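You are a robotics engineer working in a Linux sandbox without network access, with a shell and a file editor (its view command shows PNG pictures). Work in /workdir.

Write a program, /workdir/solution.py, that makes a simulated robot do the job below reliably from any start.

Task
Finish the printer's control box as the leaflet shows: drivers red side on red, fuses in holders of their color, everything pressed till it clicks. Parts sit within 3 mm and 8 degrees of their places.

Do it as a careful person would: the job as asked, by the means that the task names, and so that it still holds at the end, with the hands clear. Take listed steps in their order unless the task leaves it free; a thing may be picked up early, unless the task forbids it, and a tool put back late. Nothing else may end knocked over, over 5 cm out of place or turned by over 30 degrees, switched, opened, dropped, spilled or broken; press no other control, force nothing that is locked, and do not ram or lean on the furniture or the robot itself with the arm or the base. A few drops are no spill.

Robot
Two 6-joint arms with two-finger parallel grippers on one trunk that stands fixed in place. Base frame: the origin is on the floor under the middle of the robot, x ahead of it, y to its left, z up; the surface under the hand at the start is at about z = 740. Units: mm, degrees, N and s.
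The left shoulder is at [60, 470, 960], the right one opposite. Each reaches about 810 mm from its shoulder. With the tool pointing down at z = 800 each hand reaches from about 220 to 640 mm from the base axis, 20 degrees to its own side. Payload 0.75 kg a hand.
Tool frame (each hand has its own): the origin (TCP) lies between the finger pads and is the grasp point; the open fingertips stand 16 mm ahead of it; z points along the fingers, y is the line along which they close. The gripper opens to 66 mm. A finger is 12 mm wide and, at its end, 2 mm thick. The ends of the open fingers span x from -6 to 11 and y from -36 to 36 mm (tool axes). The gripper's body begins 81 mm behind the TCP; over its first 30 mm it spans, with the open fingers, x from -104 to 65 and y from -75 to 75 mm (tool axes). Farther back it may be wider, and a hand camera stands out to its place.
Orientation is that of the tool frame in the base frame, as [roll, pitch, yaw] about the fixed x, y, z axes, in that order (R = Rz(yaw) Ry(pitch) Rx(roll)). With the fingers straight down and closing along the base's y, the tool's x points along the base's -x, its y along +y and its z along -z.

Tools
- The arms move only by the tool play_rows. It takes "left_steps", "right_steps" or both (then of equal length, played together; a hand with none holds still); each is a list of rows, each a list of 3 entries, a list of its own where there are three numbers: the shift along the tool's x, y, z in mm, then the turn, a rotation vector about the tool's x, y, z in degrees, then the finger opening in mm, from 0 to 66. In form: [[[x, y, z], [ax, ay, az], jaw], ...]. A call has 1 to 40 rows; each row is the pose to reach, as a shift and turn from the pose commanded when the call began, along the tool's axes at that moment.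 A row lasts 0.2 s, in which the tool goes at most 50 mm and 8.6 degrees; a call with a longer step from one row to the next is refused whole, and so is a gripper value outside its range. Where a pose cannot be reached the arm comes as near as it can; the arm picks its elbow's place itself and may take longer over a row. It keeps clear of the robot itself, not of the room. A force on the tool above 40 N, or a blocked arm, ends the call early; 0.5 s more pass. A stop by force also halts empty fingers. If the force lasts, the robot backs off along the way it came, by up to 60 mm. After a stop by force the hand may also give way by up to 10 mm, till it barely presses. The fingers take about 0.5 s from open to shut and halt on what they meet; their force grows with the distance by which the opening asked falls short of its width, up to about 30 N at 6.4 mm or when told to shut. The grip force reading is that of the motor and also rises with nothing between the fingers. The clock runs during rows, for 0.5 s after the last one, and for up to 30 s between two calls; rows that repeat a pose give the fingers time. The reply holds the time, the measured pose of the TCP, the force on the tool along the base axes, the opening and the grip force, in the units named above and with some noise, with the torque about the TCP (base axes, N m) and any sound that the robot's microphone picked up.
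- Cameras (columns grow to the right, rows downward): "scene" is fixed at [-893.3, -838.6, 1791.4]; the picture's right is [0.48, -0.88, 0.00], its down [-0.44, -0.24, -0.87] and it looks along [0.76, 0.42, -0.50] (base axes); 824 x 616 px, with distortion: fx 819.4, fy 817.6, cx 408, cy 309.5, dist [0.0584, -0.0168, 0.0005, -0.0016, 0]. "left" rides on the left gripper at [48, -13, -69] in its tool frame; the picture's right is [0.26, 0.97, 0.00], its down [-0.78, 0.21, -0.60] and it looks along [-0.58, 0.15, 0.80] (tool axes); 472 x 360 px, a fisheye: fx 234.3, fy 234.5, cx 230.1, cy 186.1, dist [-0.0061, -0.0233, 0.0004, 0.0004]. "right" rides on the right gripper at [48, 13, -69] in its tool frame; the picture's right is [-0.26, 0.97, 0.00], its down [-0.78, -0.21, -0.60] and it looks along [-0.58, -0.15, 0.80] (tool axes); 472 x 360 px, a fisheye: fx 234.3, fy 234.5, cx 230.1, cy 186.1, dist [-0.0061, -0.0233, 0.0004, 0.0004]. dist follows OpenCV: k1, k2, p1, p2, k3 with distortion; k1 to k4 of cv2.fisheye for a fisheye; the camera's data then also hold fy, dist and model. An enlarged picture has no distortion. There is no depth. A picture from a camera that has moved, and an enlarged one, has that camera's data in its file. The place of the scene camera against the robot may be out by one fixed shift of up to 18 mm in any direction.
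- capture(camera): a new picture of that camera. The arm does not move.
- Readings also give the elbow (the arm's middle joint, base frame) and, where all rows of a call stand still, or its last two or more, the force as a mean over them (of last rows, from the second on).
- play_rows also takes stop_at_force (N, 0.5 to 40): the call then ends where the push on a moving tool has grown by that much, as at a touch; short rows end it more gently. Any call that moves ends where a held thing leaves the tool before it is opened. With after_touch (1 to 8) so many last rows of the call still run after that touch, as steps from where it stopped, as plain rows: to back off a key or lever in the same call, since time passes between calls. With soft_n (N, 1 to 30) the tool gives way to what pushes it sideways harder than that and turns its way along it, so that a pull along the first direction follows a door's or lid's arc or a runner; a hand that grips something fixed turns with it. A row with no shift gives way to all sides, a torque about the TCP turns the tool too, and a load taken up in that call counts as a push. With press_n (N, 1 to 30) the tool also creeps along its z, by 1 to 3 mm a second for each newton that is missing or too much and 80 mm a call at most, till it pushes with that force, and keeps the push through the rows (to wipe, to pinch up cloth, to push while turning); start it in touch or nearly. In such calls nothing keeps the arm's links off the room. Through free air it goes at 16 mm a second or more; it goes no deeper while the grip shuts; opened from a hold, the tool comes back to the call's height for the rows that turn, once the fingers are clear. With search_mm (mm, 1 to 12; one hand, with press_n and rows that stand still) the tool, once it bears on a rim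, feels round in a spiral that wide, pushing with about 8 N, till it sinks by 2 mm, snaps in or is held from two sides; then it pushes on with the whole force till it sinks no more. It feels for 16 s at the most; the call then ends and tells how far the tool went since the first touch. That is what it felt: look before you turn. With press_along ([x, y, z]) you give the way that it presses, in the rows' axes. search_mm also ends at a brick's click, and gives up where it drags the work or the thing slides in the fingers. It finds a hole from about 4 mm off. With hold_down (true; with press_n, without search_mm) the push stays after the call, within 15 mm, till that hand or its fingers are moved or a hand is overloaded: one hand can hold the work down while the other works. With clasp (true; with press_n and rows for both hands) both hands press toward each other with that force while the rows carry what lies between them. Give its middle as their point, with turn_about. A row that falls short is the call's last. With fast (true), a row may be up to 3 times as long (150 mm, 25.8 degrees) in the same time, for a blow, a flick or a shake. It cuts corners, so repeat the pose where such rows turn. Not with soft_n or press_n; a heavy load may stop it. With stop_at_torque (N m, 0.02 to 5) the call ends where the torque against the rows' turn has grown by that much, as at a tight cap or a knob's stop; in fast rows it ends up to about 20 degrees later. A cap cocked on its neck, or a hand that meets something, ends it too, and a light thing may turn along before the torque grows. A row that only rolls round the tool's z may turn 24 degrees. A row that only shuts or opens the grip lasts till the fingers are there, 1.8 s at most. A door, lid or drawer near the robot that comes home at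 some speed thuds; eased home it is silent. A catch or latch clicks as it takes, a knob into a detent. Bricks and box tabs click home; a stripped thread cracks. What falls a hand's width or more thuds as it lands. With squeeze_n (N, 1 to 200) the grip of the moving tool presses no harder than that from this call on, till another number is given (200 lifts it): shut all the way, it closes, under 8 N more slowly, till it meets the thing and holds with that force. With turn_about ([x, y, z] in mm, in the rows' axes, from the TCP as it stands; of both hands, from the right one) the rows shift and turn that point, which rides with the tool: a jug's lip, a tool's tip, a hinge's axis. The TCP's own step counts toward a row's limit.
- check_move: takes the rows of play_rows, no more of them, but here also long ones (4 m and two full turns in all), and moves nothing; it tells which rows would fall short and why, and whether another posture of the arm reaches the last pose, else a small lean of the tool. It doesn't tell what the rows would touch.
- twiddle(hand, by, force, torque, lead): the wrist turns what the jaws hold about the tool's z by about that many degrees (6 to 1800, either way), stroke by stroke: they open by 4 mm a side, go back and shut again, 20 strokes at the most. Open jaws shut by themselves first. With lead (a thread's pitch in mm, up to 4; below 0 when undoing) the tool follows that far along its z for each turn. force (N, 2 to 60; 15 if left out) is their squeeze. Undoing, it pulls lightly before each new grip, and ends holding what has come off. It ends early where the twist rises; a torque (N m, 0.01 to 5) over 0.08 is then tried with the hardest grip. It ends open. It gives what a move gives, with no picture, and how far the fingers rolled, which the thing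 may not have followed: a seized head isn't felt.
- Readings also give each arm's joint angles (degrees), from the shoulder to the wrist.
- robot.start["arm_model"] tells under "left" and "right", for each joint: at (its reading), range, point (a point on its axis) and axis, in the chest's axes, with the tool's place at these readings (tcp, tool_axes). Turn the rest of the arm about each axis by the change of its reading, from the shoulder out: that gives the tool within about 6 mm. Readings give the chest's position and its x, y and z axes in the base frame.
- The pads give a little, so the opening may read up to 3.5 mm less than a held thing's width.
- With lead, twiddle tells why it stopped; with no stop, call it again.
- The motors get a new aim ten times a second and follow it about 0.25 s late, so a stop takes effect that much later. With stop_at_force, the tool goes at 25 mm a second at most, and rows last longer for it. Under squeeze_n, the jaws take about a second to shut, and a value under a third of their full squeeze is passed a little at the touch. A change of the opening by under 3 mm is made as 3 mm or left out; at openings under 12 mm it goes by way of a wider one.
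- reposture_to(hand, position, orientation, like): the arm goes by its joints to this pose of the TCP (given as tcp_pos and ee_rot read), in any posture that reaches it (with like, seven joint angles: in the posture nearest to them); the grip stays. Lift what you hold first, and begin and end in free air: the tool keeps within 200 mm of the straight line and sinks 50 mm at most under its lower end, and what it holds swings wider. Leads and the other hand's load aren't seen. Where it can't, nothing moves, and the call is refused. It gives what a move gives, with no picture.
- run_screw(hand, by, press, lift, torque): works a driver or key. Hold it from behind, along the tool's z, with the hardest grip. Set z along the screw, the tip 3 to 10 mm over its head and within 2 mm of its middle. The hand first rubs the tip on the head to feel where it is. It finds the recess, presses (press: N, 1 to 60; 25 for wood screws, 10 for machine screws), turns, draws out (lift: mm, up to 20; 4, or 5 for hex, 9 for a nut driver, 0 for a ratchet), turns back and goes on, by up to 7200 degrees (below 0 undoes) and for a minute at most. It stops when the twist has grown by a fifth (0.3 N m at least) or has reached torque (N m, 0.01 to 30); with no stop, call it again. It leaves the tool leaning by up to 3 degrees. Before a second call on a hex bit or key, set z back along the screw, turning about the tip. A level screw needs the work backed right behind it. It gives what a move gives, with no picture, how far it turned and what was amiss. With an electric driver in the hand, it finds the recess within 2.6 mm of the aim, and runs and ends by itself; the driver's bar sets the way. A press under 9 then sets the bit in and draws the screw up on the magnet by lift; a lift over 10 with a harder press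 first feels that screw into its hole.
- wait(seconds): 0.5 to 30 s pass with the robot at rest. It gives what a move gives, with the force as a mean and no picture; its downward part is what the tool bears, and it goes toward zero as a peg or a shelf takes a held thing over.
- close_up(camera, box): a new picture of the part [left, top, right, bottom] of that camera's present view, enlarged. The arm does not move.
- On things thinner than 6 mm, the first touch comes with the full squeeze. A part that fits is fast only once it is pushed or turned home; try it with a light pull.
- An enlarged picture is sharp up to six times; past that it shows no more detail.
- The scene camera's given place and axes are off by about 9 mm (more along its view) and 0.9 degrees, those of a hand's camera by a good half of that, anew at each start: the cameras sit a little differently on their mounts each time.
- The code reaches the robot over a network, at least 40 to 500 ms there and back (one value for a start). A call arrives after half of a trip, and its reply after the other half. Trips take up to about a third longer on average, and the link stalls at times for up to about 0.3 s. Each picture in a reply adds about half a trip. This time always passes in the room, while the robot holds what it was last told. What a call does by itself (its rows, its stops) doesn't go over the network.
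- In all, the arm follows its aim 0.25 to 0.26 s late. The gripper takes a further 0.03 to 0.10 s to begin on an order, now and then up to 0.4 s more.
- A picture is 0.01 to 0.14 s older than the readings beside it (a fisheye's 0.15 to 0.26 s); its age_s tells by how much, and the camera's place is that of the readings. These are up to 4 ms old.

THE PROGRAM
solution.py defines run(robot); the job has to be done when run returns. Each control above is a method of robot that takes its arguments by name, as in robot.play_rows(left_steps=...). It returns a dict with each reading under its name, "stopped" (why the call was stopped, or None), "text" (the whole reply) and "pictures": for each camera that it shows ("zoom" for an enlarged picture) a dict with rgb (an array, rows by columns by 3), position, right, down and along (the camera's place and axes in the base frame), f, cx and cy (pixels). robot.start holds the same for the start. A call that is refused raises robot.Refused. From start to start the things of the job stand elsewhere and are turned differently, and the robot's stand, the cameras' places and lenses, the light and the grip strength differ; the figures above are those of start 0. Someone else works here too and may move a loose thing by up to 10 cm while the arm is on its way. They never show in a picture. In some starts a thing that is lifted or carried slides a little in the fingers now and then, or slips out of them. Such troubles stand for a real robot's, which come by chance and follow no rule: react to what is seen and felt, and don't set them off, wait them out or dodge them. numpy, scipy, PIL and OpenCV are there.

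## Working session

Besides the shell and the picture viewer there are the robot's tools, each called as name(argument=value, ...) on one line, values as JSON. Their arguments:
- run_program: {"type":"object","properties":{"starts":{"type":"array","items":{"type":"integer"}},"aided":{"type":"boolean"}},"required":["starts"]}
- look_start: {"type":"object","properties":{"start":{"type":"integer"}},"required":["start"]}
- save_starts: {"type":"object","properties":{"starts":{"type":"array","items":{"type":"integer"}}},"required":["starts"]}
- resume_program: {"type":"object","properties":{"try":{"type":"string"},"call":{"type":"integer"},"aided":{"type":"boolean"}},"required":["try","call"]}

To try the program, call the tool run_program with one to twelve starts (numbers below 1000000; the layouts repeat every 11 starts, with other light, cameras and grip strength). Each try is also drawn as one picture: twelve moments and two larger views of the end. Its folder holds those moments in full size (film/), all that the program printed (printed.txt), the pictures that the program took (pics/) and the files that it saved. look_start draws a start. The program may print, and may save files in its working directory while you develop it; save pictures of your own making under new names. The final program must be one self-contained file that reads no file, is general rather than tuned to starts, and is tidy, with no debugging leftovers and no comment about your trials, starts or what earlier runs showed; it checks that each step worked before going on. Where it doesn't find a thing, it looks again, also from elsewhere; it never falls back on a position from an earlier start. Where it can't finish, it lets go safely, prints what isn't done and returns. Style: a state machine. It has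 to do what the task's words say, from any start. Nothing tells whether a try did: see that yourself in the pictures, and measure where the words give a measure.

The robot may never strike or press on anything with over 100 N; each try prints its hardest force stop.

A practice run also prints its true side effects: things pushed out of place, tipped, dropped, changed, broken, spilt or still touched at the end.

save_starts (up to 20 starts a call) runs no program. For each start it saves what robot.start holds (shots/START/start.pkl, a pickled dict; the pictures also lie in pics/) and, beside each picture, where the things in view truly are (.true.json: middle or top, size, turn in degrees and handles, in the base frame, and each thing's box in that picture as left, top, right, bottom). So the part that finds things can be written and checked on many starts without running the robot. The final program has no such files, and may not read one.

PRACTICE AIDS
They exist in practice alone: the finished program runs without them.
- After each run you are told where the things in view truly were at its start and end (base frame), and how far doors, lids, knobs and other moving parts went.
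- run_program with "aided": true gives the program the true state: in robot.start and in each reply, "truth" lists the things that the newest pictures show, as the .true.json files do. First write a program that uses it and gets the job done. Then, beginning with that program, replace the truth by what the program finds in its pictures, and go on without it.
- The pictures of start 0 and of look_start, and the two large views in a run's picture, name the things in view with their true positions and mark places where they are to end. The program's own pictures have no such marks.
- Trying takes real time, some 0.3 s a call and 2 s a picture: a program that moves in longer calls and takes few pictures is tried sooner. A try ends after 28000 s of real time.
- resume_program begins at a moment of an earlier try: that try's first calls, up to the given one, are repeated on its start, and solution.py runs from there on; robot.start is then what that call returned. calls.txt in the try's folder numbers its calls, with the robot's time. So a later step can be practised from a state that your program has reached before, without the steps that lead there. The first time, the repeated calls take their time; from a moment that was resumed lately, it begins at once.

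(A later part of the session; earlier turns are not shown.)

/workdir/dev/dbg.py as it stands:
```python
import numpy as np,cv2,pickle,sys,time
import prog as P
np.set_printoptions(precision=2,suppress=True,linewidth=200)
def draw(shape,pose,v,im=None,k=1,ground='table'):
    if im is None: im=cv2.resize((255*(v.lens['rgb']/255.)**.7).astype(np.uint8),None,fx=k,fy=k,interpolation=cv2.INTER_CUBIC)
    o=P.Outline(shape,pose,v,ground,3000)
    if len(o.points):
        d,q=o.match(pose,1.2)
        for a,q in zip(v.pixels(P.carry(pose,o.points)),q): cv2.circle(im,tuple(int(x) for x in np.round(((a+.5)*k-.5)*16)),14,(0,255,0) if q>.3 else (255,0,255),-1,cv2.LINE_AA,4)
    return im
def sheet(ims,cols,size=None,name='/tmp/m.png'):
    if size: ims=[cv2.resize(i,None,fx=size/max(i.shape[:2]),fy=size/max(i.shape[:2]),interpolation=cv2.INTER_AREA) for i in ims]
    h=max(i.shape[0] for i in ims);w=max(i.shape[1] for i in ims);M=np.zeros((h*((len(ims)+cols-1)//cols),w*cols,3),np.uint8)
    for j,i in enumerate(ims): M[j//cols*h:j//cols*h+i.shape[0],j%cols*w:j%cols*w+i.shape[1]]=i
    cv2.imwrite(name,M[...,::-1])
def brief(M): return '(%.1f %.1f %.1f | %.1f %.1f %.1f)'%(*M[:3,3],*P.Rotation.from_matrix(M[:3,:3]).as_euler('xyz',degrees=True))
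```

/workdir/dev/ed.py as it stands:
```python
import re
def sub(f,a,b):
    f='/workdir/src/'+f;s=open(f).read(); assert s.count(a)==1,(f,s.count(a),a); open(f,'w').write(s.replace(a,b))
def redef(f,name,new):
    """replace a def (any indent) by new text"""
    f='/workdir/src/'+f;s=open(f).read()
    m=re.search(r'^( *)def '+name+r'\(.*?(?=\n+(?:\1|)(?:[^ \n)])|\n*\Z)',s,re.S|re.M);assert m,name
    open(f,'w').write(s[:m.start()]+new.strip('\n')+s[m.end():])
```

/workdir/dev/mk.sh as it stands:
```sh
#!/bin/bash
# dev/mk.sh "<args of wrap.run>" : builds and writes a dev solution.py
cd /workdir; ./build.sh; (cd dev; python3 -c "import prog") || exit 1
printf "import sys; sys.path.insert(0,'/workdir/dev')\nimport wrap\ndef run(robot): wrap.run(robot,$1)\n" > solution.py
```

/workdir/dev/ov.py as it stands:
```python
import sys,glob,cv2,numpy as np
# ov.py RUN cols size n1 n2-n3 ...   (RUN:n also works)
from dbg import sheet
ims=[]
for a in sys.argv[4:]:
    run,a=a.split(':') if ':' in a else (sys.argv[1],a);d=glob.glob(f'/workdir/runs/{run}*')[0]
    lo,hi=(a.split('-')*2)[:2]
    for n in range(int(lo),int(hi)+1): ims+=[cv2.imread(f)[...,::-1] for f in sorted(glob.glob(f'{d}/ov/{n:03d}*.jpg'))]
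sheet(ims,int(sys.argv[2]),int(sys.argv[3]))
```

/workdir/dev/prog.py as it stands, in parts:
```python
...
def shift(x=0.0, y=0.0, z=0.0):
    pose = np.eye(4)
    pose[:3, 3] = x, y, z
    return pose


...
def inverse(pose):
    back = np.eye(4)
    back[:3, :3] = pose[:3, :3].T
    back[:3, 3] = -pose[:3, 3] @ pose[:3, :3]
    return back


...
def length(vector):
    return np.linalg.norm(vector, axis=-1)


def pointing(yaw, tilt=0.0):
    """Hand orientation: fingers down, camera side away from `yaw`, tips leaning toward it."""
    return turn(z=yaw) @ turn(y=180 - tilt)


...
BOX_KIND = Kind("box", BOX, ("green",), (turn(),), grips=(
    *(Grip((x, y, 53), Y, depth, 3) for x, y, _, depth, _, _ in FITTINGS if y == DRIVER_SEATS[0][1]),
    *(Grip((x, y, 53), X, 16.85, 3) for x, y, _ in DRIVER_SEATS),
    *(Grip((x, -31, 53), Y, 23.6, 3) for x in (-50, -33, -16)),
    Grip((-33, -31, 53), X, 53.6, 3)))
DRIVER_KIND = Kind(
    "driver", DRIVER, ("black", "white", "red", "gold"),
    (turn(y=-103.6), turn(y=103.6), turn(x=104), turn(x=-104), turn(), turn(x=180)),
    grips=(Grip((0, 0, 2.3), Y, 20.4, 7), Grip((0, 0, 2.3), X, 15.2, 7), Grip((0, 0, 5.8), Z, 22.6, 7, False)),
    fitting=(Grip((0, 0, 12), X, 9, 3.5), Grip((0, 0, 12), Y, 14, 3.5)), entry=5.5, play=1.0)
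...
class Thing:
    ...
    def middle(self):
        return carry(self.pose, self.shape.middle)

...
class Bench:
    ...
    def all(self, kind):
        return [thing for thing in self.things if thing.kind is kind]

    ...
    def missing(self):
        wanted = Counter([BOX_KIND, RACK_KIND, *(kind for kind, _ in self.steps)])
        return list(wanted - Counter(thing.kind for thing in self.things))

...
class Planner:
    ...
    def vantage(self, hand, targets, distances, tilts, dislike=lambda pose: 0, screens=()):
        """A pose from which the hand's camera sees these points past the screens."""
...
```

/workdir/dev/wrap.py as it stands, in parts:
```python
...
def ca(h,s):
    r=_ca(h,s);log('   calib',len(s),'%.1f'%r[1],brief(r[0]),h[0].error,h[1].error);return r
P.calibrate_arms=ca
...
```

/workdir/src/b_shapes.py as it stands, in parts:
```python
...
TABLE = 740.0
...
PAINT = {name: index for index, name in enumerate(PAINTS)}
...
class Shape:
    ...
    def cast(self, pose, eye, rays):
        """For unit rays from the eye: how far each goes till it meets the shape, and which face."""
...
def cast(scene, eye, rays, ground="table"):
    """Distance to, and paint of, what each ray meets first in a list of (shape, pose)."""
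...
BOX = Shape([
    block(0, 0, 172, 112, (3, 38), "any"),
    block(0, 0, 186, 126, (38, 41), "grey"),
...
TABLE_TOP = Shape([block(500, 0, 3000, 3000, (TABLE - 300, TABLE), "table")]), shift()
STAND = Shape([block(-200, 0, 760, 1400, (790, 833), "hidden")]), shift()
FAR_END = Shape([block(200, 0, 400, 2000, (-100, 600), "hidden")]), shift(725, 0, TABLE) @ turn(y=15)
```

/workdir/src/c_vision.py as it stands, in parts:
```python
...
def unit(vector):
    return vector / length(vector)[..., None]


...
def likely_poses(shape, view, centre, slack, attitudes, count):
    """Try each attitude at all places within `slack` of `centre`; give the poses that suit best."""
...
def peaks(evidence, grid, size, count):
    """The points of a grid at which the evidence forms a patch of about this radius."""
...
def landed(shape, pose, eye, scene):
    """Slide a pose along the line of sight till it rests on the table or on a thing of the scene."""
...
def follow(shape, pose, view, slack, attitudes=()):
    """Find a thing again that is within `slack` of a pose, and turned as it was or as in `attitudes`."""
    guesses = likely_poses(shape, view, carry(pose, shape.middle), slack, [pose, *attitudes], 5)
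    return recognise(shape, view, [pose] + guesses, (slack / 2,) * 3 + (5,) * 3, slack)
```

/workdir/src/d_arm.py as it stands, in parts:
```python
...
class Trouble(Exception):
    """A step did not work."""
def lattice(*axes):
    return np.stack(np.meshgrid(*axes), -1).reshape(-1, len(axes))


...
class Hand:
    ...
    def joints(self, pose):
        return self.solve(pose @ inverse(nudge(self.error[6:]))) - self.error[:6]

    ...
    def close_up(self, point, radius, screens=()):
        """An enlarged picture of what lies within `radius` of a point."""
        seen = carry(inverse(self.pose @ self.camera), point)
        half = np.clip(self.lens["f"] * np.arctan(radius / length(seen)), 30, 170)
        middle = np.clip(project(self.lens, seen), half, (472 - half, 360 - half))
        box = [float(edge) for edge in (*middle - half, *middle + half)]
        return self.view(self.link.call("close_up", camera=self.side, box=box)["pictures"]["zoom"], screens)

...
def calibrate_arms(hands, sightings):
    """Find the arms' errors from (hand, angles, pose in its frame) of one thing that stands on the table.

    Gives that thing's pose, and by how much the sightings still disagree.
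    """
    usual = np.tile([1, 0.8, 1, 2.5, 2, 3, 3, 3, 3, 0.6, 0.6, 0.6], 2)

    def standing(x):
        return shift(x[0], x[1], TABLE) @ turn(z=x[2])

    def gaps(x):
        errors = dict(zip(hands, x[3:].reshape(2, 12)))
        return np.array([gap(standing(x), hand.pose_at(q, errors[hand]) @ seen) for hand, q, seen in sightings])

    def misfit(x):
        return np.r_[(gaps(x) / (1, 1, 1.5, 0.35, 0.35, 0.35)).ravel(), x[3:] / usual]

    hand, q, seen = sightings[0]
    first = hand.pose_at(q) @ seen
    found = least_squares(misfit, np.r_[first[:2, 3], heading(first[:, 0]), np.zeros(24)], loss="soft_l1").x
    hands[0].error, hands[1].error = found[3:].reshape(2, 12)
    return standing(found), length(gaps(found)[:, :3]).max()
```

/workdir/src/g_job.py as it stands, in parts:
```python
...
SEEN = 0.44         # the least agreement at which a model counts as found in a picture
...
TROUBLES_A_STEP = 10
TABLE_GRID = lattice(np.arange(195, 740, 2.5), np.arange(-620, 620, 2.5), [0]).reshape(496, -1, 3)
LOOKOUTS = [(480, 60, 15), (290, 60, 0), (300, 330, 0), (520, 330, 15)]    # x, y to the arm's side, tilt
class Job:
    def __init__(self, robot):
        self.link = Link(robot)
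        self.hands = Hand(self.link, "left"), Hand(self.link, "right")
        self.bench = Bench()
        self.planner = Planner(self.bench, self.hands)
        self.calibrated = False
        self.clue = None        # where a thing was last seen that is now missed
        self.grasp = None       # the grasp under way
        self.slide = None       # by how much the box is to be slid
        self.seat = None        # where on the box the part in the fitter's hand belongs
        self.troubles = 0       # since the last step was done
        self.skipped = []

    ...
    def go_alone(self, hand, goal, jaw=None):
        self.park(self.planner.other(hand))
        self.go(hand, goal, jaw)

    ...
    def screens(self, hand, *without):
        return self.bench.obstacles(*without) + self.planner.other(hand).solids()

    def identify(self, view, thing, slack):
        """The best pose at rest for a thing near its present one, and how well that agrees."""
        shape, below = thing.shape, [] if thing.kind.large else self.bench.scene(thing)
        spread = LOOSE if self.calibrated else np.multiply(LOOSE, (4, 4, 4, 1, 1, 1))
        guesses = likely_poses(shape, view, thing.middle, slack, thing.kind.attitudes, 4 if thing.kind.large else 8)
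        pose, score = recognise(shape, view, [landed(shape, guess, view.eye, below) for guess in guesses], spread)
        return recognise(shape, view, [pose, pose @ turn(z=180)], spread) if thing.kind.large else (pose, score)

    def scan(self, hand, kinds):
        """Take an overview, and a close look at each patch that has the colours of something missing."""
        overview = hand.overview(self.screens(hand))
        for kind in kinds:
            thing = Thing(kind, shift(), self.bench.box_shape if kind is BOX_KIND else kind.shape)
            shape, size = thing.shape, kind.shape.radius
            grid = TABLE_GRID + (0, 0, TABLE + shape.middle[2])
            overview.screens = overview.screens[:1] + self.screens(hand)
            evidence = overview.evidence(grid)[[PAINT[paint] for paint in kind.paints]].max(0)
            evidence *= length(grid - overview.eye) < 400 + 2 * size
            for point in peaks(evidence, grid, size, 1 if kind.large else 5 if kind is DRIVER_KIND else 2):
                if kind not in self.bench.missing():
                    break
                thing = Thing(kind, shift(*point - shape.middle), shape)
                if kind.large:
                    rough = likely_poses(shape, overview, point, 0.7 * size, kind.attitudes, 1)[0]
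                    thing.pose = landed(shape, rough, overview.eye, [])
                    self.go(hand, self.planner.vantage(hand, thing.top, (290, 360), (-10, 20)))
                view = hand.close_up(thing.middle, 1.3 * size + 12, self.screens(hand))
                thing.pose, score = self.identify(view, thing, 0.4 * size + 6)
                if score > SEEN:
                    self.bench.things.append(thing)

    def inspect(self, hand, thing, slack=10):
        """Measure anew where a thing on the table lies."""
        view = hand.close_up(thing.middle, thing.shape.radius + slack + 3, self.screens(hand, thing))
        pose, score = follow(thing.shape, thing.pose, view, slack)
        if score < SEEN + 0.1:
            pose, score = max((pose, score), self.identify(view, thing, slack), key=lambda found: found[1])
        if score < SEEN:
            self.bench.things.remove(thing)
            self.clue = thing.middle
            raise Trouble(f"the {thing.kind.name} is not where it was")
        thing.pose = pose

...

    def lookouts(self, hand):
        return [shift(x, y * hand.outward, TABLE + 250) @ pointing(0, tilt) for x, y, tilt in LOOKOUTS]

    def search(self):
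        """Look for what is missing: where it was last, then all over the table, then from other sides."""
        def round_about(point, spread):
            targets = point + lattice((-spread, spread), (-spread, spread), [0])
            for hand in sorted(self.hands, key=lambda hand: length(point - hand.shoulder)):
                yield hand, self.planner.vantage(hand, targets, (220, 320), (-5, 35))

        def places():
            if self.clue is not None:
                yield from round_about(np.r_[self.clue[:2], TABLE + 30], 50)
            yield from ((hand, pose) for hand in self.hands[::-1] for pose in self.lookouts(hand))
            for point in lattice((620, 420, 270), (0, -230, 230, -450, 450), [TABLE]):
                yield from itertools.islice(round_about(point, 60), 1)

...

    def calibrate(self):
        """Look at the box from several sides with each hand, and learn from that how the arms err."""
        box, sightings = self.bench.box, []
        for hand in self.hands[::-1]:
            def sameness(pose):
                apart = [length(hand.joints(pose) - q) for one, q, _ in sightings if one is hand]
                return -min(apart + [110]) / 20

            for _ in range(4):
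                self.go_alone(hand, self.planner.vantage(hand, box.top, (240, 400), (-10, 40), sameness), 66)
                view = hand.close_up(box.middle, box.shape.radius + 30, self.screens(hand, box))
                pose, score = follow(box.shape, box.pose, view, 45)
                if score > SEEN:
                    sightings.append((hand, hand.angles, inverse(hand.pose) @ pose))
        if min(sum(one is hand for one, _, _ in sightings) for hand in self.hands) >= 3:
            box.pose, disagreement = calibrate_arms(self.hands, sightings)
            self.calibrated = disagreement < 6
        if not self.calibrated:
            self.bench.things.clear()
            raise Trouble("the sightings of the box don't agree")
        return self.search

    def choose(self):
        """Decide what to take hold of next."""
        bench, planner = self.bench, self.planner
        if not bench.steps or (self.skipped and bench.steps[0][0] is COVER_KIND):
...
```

View /tmp/m.png

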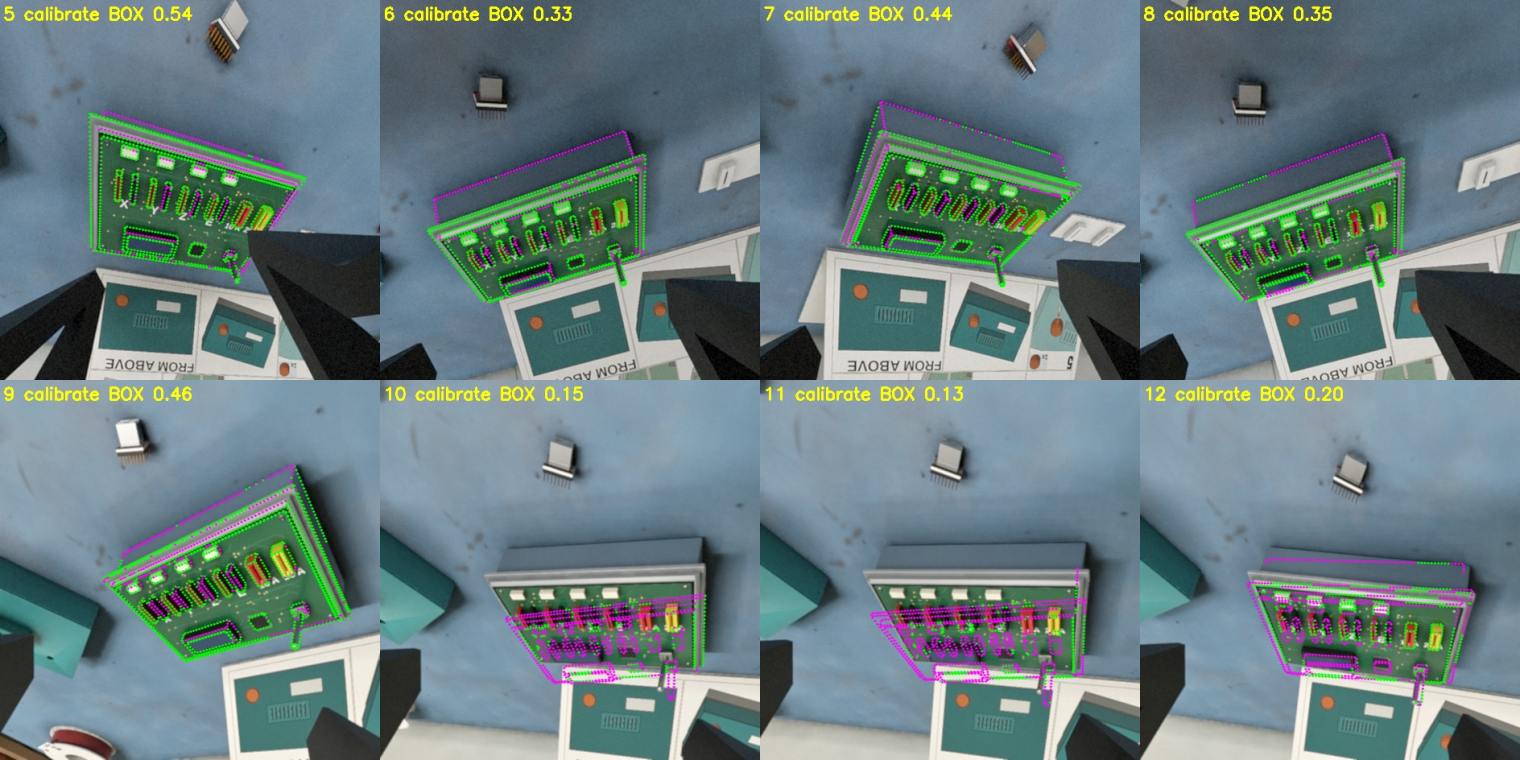

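```bash
cd /workdir && python3 - <<'E'
import sys;sys.path.insert(0,'dev')
from ed import *
sub('b_shapes.py','''    "any":''','''    "slate": ((-0.5, -0.15, -0.21), (0.4, 0.08, 0.11)),
    "any":''')
sub('b_shapes.py','(3, 38), "any"','(3, 38), "slate"')
sub('b_shapes.py','(790, 833), "hidden"','(770, 833), "hidden"')
f='g_job.py'
sub(f,'TABLE_GRID = lattice(np.arange(195,','TABLE_GRID = lattice(np.arange(205,')
redef(f,'scan','''
    def scan(self, hand, kinds):
        """Take an overview, and a close look at each patch that has the colours of something missing."""
        overview = hand.overview()
        for kind in kinds:
            shape, size = self.bench.box_shape if kind is BOX_KIND else kind.shape, kind.shape.radius
            grid = TABLE_GRID + (0, 0, TABLE + shape.middle[2])
            known = cast(self.screens(hand), overview.eye, unit(grid - overview.eye).reshape(-1, 3))[0] < 900
            bare = cv2.dilate(known.reshape(grid.shape[:2]).astype(np.uint8), np.ones((7, 7))) == 0
            evidence = overview.evidence(grid)[[PAINT[paint] for paint in kind.paints]].max(0)
            evidence *= bare & (length(grid - overview.eye) < 400 + 2 * size)
            for point in peaks(evidence, grid, size, 1 if kind.large else 4 if kind is DRIVER_KIND else 2):
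                if kind not in self.bench.missing():
                    break
                thing, viewer = Thing(kind, shift(*point - shape.middle), shape), hand
                if kind.large:
                    rough = likely_poses(shape, overview, point, 0.7 * size, kind.attitudes, 1)[0]
                    thing.pose = landed(shape, rough, overview.eye, [])
                    viewer, pose = next(self.lookouts_on(thing.top))
                    self.go_alone(viewer, pose, 66)
                view = viewer.close_up(thing.middle, 1.3 * size + 12, self.screens(viewer))
                thing.pose, score = self.identify(view, thing, 0.4 * size + 6)
                if score > SEEN:
                    self.bench.things.append(thing)

    def lookouts(self, hand):
        return [shift(x, y * hand.outward, TABLE + 250) @ pointing(0, tilt) for x, y, tilt in LOOKOUTS]

    def lookouts_on(self, targets):
        """For each hand, the nearer first, a pose from which it looks down on these points."""
        span = length(np.ptp(targets, axis=0))
        for hand in sorted(self.hands, key=lambda hand: length(targets.mean(0) - hand.shoulder)):
            yield hand, self.planner.vantage(hand, targets, (140 + span, 220 + span), (-10, 45), lambda p: 8 * p[2, 2])
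''')
s=open('src/g_job.py').read()
i=s.rindex('    def lookouts(self, hand):');j=s.index('    def search(self)')
open('src/g_job.py','w').write(s[:i]+s[j:])
sub(f,'''        def round_about(point, spread):
            targets = point + lattice((-spread, spread), (-spread, spread), [0])
            for hand in sorted(self.hands, key=lambda hand: length(point - hand.shoulder)):
                yield hand, self.planner.vantage(hand, targets, (220, 320), (-5, 35))

        def places():
            if self.clue is not None:
                yield from round_about(np.r_[self.clue[:2], TABLE + 30], 50)
''','''        def places():
            around = lattice((-35, 35), (-35, 35), [TABLE + 60])
            if self.clue is not None:
                yield from self.lookouts_on(around + self.clue * (1, 1, 0))
''')
sub(f,'''(0, -230, 230, -450, 450), [TABLE]):
                yield from itertools.islice(round_about(point, 60), 1)''','''(0, -230, 230, -450, 450), [0]):
                yield next(self.lookouts_on(around + point))''')
redef(f,'calibrate','''
    def calibrate(self):
        """Look at the box from several sides with each hand, and learn from that how the arms err."""
        box, sightings = self.bench.box, []
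        for hand in sorted(self.hands, key=lambda hand: length(box.middle - hand.shoulder)):
            visited, wanted = [], len(sightings) + 4

            def sameness(pose):
                return -min([length(hand.joints(pose) - q) for q in visited] + [110]) / 15

            while len(sightings) < wanted and len(visited) < 7:
                self.go_alone(hand, self.planner.vantage(hand, box.top, (230, 400), (-10, 42), sameness), 66)
                visited.append(hand.angles)
                view = hand.close_up(box.middle, box.shape.radius + 30, self.screens(hand, box))
                pose, score = follow(box.shape, box.pose, view, 45)
                if score > SEEN - 0.05:
                    sightings.append((hand, hand.angles, inverse(hand.pose) @ pose))
                    box.pose, misfits = calibrate_arms(self.hands, sightings)
        agreed = Counter(sighting[0] for sighting, misfit in zip(sightings, misfits) if misfit < 5) if sightings else {}
        self.calibrated = all(agreed.get(hand, 0) >= 3 for hand in self.hands)
        if not self.calibrated:
            self.bench.things.clear()
            raise Trouble("the sightings of the box don't agree")
        return self.search
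''')
sub('d_arm.py','length(gaps(found)[:, :3]).max()','length(gaps(found)[:, :3])')
sub('d_arm.py','by how much the sightings still disagree','by how much each sighting still differs from it')
E
sed -i "s/log('   calib',len(s),'%.1f'%r\[1\],brief(r\[0\]),h\[0\].error,h\[1\].error)/len(s)>=8 and log('   calib',r[1],brief(r[0]),h[0].error[:6],h[1].error[:6])/" dev/wrap.py
dev/mk.sh "limit=210"
```

```text
(no output)
```

run_program(starts=[4,0,7,6])

```text
start 4: the program ran to its end; ended at 445 s after 210 calls; force stops 12, the hardest at 56 N; side effects: cb driver2 is still touched; cb driver2 does not stay where it was left; picture: runs/030_start4/film.png
truly, at the start (base frame, mm): control box middle [555.0, -6.0, 784.0], turned -7.0 degrees; stepper driver middle [585.0, 391.0, 747.0], turned 8.0 degrees; stepper driver middle [470.0, 272.0, 747.0], turned 56.0 degrees; stepper driver middle [392.0, 126.0, 747.0], turned -59.0 degrees; stepper driver middle [453.0, 120.0, 747.0], turned 126.0 degrees; red fuse middle [492.0, 318.0, 743.0], turned -119.0 degrees; yellow fuse middle [581.0, 220.0, 743.0], turned 45.0 degrees; box cover middle [553.0, -211.0, 768.0], turned -102.0 degrees; menu knob middle [408.0, -92.0, 749.0], turned 123.0 degrees; fuse rack middle [647.0, 255.0, 746.0], turned -90.0 degrees
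truly, at the end (base frame, mm): control box middle [389.0, -150.0, 784.0], turned -5.0 degrees; stepper driver middle [585.0, 391.0, 747.0], turned 8.0 degrees; stepper driver middle [470.0, 272.0, 747.0], turned 56.0 degrees; stepper driver middle [333.0, -175.0, 836.0], turned 128.0 degrees; stepper driver middle [453.0, 120.0, 747.0], turned 126.0 degrees; red fuse middle [492.0, 318.0, 743.0], turned -119.0 degrees; yellow fuse middle [581.0, 220.0, 743.0], turned 45.0 degrees; box cover middle [511.0, -335.0, 768.0], turned -167.0 degrees; menu knob middle [344.0, -300.0, 749.0], turned 125.0 degrees
c144 offer: the box is not where it was
c151 set_down: the right hand stopped: stopped in row 4 (right hand): the force on the tool passed its limit at 55 N (the readings are from after the stop); the commanded pose is now the measured one
c156 set_down: the right hand stopped: stopped in row 3 (right hand): the force on the tool passed its limit at 40 N (the readings are from after the stop); the commanded pose is now the measured one
c161 set_down: the right hand stopped: stopped in row 3 (right hand): the force on the tool passed its limit at 40 N (the readings are from after the stop); the commanded pose is now the measured one
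c166 set_down: the right hand stopped: stopped in row 4 (right hand): the force on the tool passed its limit at 40 N (the readings are from after the stop); the commanded pose is now the measured one
c171 set_down: the right hand stopped: stopped in row 4 (right hand): the force on the tool passed its limit at 55 N (the readings are from after the stop); the commanded pose is now the measured one
c176 set_down: the right hand stopped: stopped in row 4 (right hand): the force on the tool passed its limit at 56 N (the readings are from after the stop); the commanded pose is now the measured one
c181 set_down: the right hand stopped: stopped in row 5 (right hand): the force on the tool passed its limit at 42 N (the readings are from after the stop); the commanded pose is now the measured one
c186 set_down: the right hand stopped: stopped in row 4 (right hand): the force on the tool passed its limit at 40 N (the readings are from after the stop); the commanded pose is now the measured one
c191 set_down: the right hand stopped: stopped in row 5 (right hand): the force on the tool passed its limit at 46 N (the readings are from after the stop); the commanded pose is now the measured one
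c196 set_down: the right hand stopped: stopped in row 5 (right hand): the force on the tool passed its limit at 47 N (the readings are from after the stop); the commanded pose is now the measured one
c201 set_down: the right hand stopped: stopped in row 4 (right hand): the force on the tool passed its limit at 40 N (the readings are from after the stop); the commanded pose is now the measured one
c206 set_down: the right hand stopped: stopped in row 5 (right hand): the force on the tool passed its limit at 49 N (the readings are from after the stop); the commanded pose is now the measured one
end c210 left 8 real 757

start 0: the program ran to its end; ended at 450 s after 210 calls; force stops 0; side effects: cb driver0 is still touched; picture: runs/030_start0/film.png
truly, at the start (base frame, mm): control box middle [620.0, -102.0, 784.0], turned 90.0 degrees; stepper driver middle [300.0, 68.0, 747.0], turned -118.0 degrees; stepper driver middle [480.0, 91.0, 747.0], turned 145.0 degrees; stepper driver middle [496.0, -108.0, 747.0], turned 156.0 degrees; stepper driver middle [422.0, -118.0, 747.0], turned -45.0 degrees; red fuse middle [593.0, 170.0, 743.0], turned -141.0 degrees; yellow fuse middle [495.0, 133.0, 743.0], turned -180.0 degrees; box cover middle [550.0, -367.0, 768.0], turned 28.0 degrees; menu knob middle [428.0, -229.0, 749.0], turned -43.0 degrees
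truly, at the end (base frame, mm): control box middle [423.0, -236.0, 784.0], turned 88.0 degrees; stepper driver middle [369.0, -387.0, 784.0], turned 124.0 degrees; stepper driver middle [480.0, 91.0, 747.0], turned 145.0 degrees; stepper driver middle [350.0, 16.0, 747.0], turned -127.0 degrees; stepper driver middle [274.0, -19.0, 747.0], turned 8.0 degrees; red fuse middle [593.0, 170.0, 743.0], turned -141.0 degrees; yellow fuse middle [495.0, 133.0, 743.0], turned -180.0 degrees; box cover middle [550.0, -367.0, 768.0], turned 28.0 degrees; menu knob middle [305.0, -166.0, 749.0], turned -27.0 degrees
c100 pick: the box is not where it was
c110 pick: the box is not where it was
c120 pick: the box is not where it was
c130 pick: the box is not where it was
c191 align: the box can't be made out
end c210 left 8 real 742

start 7: the program ran to its end; ended at 456 s after 211 calls; force stops 0; side effects: none; picture: runs/030_start7/film.png
truly, at the start (base frame, mm): control box middle [596.0, 125.0, 784.0], turned 160.0 degrees; stepper driver middle [524.0, -8.0, 747.0], turned -109.0 degrees; stepper driver middle [401.0, 171.0, 747.0], turned -122.0 degrees; stepper driver middle [524.0, 338.0, 747.0], turned 165.0 degrees; stepper driver middle [627.0, 328.0, 747.0], turned -164.0 degrees; red fuse middle [670.0, 422.0, 743.0], turned 114.0 degrees; yellow fuse middle [564.0, 290.0, 743.0], turned -96.0 degrees; box cover middle [599.0, -141.0, 768.0], turned 4.0 degrees; menu knob middle [472.0, -72.0, 749.0], turned 0.0 degrees; fuse rack middle [697.0, 305.0, 746.0], turned -90.0 degrees
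truly, at the end (base frame, mm): control box middle [435.0, 235.0, 784.0], turned 158.0 degrees; stepper driver middle [524.0, -8.0, 747.0], turned -109.0 degrees; stepper driver middle [273.0, 20.0, 747.0], turned -125.0 degrees; stepper driver middle [524.0, 338.0, 747.0], turned 165.0 degrees; stepper driver middle [627.0, 328.0, 747.0], turned -164.0 degrees; yellow fuse middle [564.0, 290.0, 743.0], turned -96.0 degrees; box cover middle [599.0, -141.0, 768.0], turned 4.0 degrees; menu knob middle [472.0, -72.0, 749.0], turned 0.0 degrees
c19 calibrate: no free way for the left hand
c28 calibrate: no free way for the left hand
c147 pick: the driver is not where it was
end c211 left 8 real 697

start 6: the program ran to its end; ended at 498 s after 210 calls; force stops 0; side effects: cb driver0 is still touched; picture: runs/030_start6/film.png
truly, at the start (base frame, mm): control box middle [391.0, -71.0, 784.0], turned -35.0 degrees; stepper driver middle [512.0, 93.0, 747.0], turned 105.0 degrees; stepper driver middle [464.0, 201.0, 747.0], turned 63.0 degrees; stepper driver middle [551.0, 108.0, 747.0], turned -177.0 degrees; stepper driver middle [554.0, 177.0, 747.0], turned -151.0 degrees; red fuse middle [562.0, 30.0, 743.0], turned -40.0 degrees; yellow fuse middle [465.0, 77.0, 743.0], turned -103.0 degrees; box cover middle [647.0, -108.0, 768.0], turned 99.0 degrees; menu knob middle [448.0, -246.0, 749.0], turned 59.0 degrees; fuse rack middle [647.0, 205.0, 746.0], turned -90.0 degrees
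truly, at the end (base frame, mm): control box middle [391.0, -72.0, 784.0], turned -35.0 degrees; stepper driver middle [343.0, 109.0, 855.0], turned 72.0 degrees; stepper driver middle [352.0, -18.0, 800.0], turned -35.0 degrees; stepper driver middle [551.0, 108.0, 747.0], turned -177.0 degrees; stepper driver middle [375.0, -34.0, 800.0], turned -35.0 degrees; red fuse middle [562.0, 30.0, 743.0], turned -40.0 degrees; yellow fuse middle [465.0, 77.0, 743.0], turned -103.0 degrees; box cover middle [647.0, -108.0, 768.0], turned 99.0 degrees; menu knob middle [448.0, -246.0, 749.0], turned 59.0 degrees; fuse rack middle [647.0, 205.0, 746.0], turned -90.0 degrees
c74 hand_over: the fitter can't make out the driver
end c210 left 6 real 844
```

```bash
cd /workdir && sed -n '/^CHOOSE/,$p' runs/030_start6/log.txt | cut -c1-170 | head -110
```

```text
CHOOSE c58 t113 real223
   plan left pass driver (464.1 195.7 742.5 | -179.9 0.0 62.5) tilt 0 skew 0 w 20.4 34.4 slide None
PICK c58 t113 real224
   #28 c60 inspect DRIVER 0.81 (463.5 192.3 750.4 | -179.3 -76.6 61.9)
   line_up c64 left miss [ 0.8  0.9  0.5 -0.   0.1 -0.3]
   close_on c67 left miss [ 0.5 -0.9  0.9  0.2 -0.1  0.1] w 19.7 F [-2.2  1.   4.4]
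   #29 c69 measure_hold DRIVER 0.63 (457.4 196.8 776.2 | -158.8 -89.0 43.9)
   measure_hold (-2.8 0.1 -8.4 | -53.6 87.8 -56.2) w 19.7
HAND_OVER c69 t141 real263
   #30 c74 hand_over DRIVER 0.31 (260.7 179.3 837.1 | 11.7 -33.8 68.2)
!! hand_over: the fitter can't make out the driver
RECOVER c74 t164 real312
SET_DOWN c79 t172 real325
CHOOSE c85 t195 real367
   plan left pass driver (348.5 158.4 745.3 | 179.7 8.0 141.1) tilt 8 skew 0 w 20.4 34.4 slide None
PICK c85 t195 real367
   #31 c87 inspect DRIVER 0.60 (348.7 157.4 750.5 | 176.1 -79.4 145.4)
   line_up c91 left miss [ 1.3  0.2 -0.9  0.  -0.   0.1]
   close_on c93 left miss [-1.4 -0.3  0.  -0.1  0.1 -0.4] w 19.4 F [-6.   5.1  5.1]
   #32 c95 measure_hold DRIVER 0.52 (345.7 160.9 781.2 | 177.1 -78.6 146.5)
   measure_hold (-1.8 0.4 -7.2 | 0.7 85.5 -0.5) w 19.4
HAND_OVER c95 t215 real401
   #33 c98 hand_over DRIVER 0.63 (395.0 78.9 830.6 | -8.5 -34.1 66.8)
   line_up c100 right miss [-0.4  0.4 -1.1 -0.3 -0.2 -0.1]
   close_on c102 right miss [-0.2 -0.5  0.8  0.3 -0.1  0.3] w 8.2 F [-3.7 -6.   1. ]
   #34 c105 measure_hold DRIVER 0.47 (398.0 79.7 830.2 | -11.5 -34.6 66.8)
   measure_hold (2.3 0.1 9.3 | 176.8 0.1 -90.2) w 8.2
OFFER c105 t244 real454
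   #35 c109 inspect BOX 0.46 (391.5 -73.0 740.2 | 0.2 -0.2 -35.0)
   #36 c109 inspect BOX 0.46 (391.1 -78.0 738.6 | 0.3 -0.7 -34.6)
   #37 c109 inspect BOX 0.46 (391.2 -76.8 739.0 | 0.4 -0.6 -34.7)
ALIGN c109 t260 real481
   line_up c111 right miss [ 0.6  0.1 -0.3  0.2 -0.2  0.1]
   #38 c113 measure_seat BOX 0.69 (391.0 -74.0 740.3 | -0.3 -0.4 -35.2)
   #39 c113 measure_seat BOX 0.43 (391.3 -73.6 740.1 | 0.5 -0.4 -35.0)
   #40 c113 fit DRIVER 0.67 (352.2 -19.2 811.5 | -0.9 -0.1 -35.7)
   measure_seating c113 [ 0.2 -0.  16.5 -0.5  0.3 -0.5] F [1.3 1.  2. ] hold (1.9 -0.2 10.8 | 175.6 -0.2 -89.6)
   line_up c117 right miss [ 0.7  0.6  1.  -0.   0.2  0.2]
   #41 c119 measure_seat BOX 0.68 (391.0 -73.8 740.1 | -0.1 -0.3 -35.3)
   #42 c119 measure_seat BOX 0.44 (391.6 -73.2 740.2 | 0.4 -0.4 -35.0)
   #43 c119 fit DRIVER 0.67 (351.2 -19.3 802.5 | -0.4 -0.3 -35.2)
   measure_seating c119 [-0.6 -0.6  7.6 -0.3  0.   0.1] F [0.8 0.8 2.2] hold (2.0 -0.1 10.7 | 175.7 -0.3 -89.9)
   line_up c123 right miss [0.5 0.  0.8 0.  0.4 0.3]
   #44 c125 measure_seat BOX 0.68 (391.1 -74.0 740.2 | -0.2 -0.4 -35.2)
   #45 c125 measure_seat BOX 0.43 (391.6 -73.9 740.6 | 0.3 -0.4 -35.0)
   #46 c125 fit DRIVER 0.66 (351.7 -19.4 802.5 | -0.3 -0.4 -35.4)
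   measure_seating c125 [-0.2 -0.3  7.5 -0.1  0.  -0.2] F [-0.2 -1.8  0.8] hold (1.9 -0.1 10.9 | 175.9 -0.3 -90.0)
PRESS c126 t298 real549
   #47 c128 measure_seat BOX 0.67 (391.2 -73.7 740.2 | -0.1 -0.4 -35.3)
   #48 c128 measure_seat BOX 0.43 (391.8 -73.6 740.8 | 0.3 -0.4 -35.0)
   #49 c128 fit DRIVER 0.69 (351.7 -18.8 796.3 | -0.4 -0.1 -35.6)
   measure_seating c128 [-0.5  0.   1.4 -0.4  0.3 -0.4] F [ 0.2 -1.4  5.6] hold (1.9 -0.0 10.8 | 175.7 -0.6 -89.9)
   c131 heard snap
   #50 c134 measure_seat BOX 0.67 (391.2 -74.0 740.1 | -0.2 -0.4 -35.2)
   #51 c134 measure_seat BOX 0.42 (391.4 -73.5 740.7 | 0.3 -0.4 -35.1)
   #52 c134 fit DRIVER 0.70 (352.3 -19.2 795.2 | 0.1 -0.0 -35.8)
   measure_seating c134 [-0.1  0.1  0.3  0.3  0.4 -0.5] F [1.6 2.8 5.7] hold (1.9 -0.1 10.7 | 175.9 -0.4 -89.9)
RELEASE c134 t305 real570
CHOOSE c136 t312 real578
   plan left pass driver (559.5 175.7 741.8 | -179.9 8.0 -152.1) tilt 8 skew 0 w 20.4 34.4 slide None
PICK c136 t312 real578
   #53 c139 inspect DRIVER 0.68 (560.6 177.8 749.6 | -179.6 -76.7 -152.5)
   line_up c143 left miss [-2.6 -0.4  0.4  0.2 -0.1  0.4]
   close_on c146 left miss [-0.6 -0.3 -0.6  0.3  0.  -0.4] w 19.7 F [-5.7  3.9  4.5]
   #54 c148 measure_hold DRIVER 0.69 (553.9 180.6 773.0 | 163.9 -78.3 -133.7)
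   measure_hold (-1.6 0.3 -7.0 | -28.7 84.8 -30.7) w 19.7
HAND_OVER c148 t344 real613
   #55 c152 hand_over DRIVER 0.56 (290.0 169.6 852.5 | 12.8 -30.4 57.5)
   line_up c155 right miss [-0.5  0.1  0.2  0.1 -0.1 -0.2]
   close_on c157 right miss [-1.3  0.2  0.2  0.3  0.2  0.4] w 8.2 F [0.8 0.2 2.2]
   #56 c160 measure_hold DRIVER 0.45 (290.9 170.1 850.6 | 9.5 -31.1 57.0)
   measure_hold (2.6 0.1 9.7 | 176.7 0.3 -90.2) w 8.2
OFFER c160 t377 real663
   #57 c164 inspect BOX+ 0.45 (391.6 -73.5 741.2 | 0.1 -0.2 -34.9)
   #58 c164 inspect BOX+ 0.45 (390.9 -75.2 740.5 | -0.0 -0.3 -34.7)
   #59 c164 inspect BOX+ 0.46 (391.5 -73.7 741.1 | 0.1 -0.2 -34.9)
ALIGN c164 t394 real690
   line_up c165 right miss [-1.4 -0.2 -0.7  0.2 -0.3 -0.1]
   #60 c167 measure_seat BOX+ 0.67 (391.3 -73.7 740.3 | -0.1 -0.4 -35.4)
   #61 c167 measure_seat BOX+ 0.46 (391.2 -73.5 740.7 | 0.1 0.1 -35.1)
   #62 c167 fit DRIVER 0.61 (376.4 -34.2 812.8 | -0.6 0.1 -34.5)
   measure_seating c167 [ 0.5  1.5 17.6 -0.5  0.5  0.9] F [0.5 0.3 2.5] hold (2.2 -0.0 11.4 | 175.6 -0.3 -90.5)
   line_up c171 right miss [-0.2 -1.3 -1.2  0.  -0.1 -0.1]
   #63 c173 measure_seat BOX+ 0.67 (391.1 -73.6 740.4 | -0.0 -0.3 -35.4)
   #64 c173 measure_seat BOX+ 0.45 (391.1 -73.7 740.7 | 0.0 0.0 -35.1)
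   #65 c173 fit DRIVER 0.64 (376.4 -35.9 805.1 | -0.0 -0.7 -35.5)
   measure_seating c173 [ 1.6  0.2  9.6  0.  -0.5 -0.1] F [-0.5 -1.   1.1] hold (2.2 -0.1 11.3 | 175.6 0.0 -90.3)
   line_up c177 right miss [-0.2 -0.1 -1.4 -0.3 -0.1 -0.1]
   #66 c179 measure_seat BOX+ 0.66 (391.0 -73.7 740.5 | -0.0 -0.3 -35.5)
   #67 c179 measure_seat BOX+ 0.45 (391.3 -73.2 740.7 | 0.1 0.1 -35.1)
   #68 c179 fit DRIVER 0.60 (375.1 -35.1 805.3 | 0.1 0.1 -35.3)
   measure_seating c179 [-0.1  0.2  9.7  0.2  0.4  0.2] F [0.5 0.8 2.4] hold (2.2 -0.1 11.4 | 175.7 -0.1 -90.3)
PRESS c180 t430 real743
   #69 c182 measure_seat BOX+ 0.66 (391.2 -73.7 740.2 | -0.0 -0.2 -35.4)
   #70 c182 measure_seat BOX+ 0.45 (391.5 -72.9 740.8 | 0.1 0.0 -35.1)
   #71 c182 fit DRIVER 0.64 (375.2 -34.7 796.6 | -0.2 0.2 -35.5)
   measure_seating c182 [-0.3  0.5  1.3 -0.2  0.4 -0.1] F [ 1.  -1.4  7. ] hold (2.3 -0.1 11.2 | 175.4 -0.1 -90.0)
   c185 heard snap
   #72 c188 measure_seat BOX+ 0.66 (391.2 -73.3 740.3 | 0.2 -0.1 -35.4)
   #73 c188 measure_seat BOX+ 0.45 (391.7 -73.5 741.1 | 0.0 0.0 -35.0)
   #74 c188 fit DRIVER 0.62 (375.1 -35.2 795.8 | -0.3 0.0 -35.6)
   measure_seating c188 [-0.1 -0.1  0.3 -0.5  0.1 -0.2] F [-0.9 -0.4  3.7] hold (2.3 -0.1 11.0 | 175.3 0.0 -90.0)
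RELEASE c188 t438 real764
CHOOSE c190 t444 real775
   plan left pass driver (513.6 85.9 742.2 | 179.9 8.0 104.4) tilt 8 skew 0 w 20.4 34.4 slide None
PICK c190 t444 real775
   #75 c193 inspect DRIVER 0.62 (515.0 84.5 750.1 | -178.8 -76.5 103.2)
   line_up c195 left miss [-0.5 -0.5  0.6 -0.2  0.2  0.2]
   close_on c197 left miss [-1.1 -0.1 -0.2 -0.1 -0.   0.3] w 19.4 F [-8.6  7.   2.5]
   #76 c199 measure_hold DRIVER 0.52 (509.0 89.4 770.1 | -174.3 -80.9 99.2)
```

```bash
cd /workdir/dev && python3 ov.py 030_start6 4 380 28-30 32-35 38-40 76
```

```text
(no output)
```

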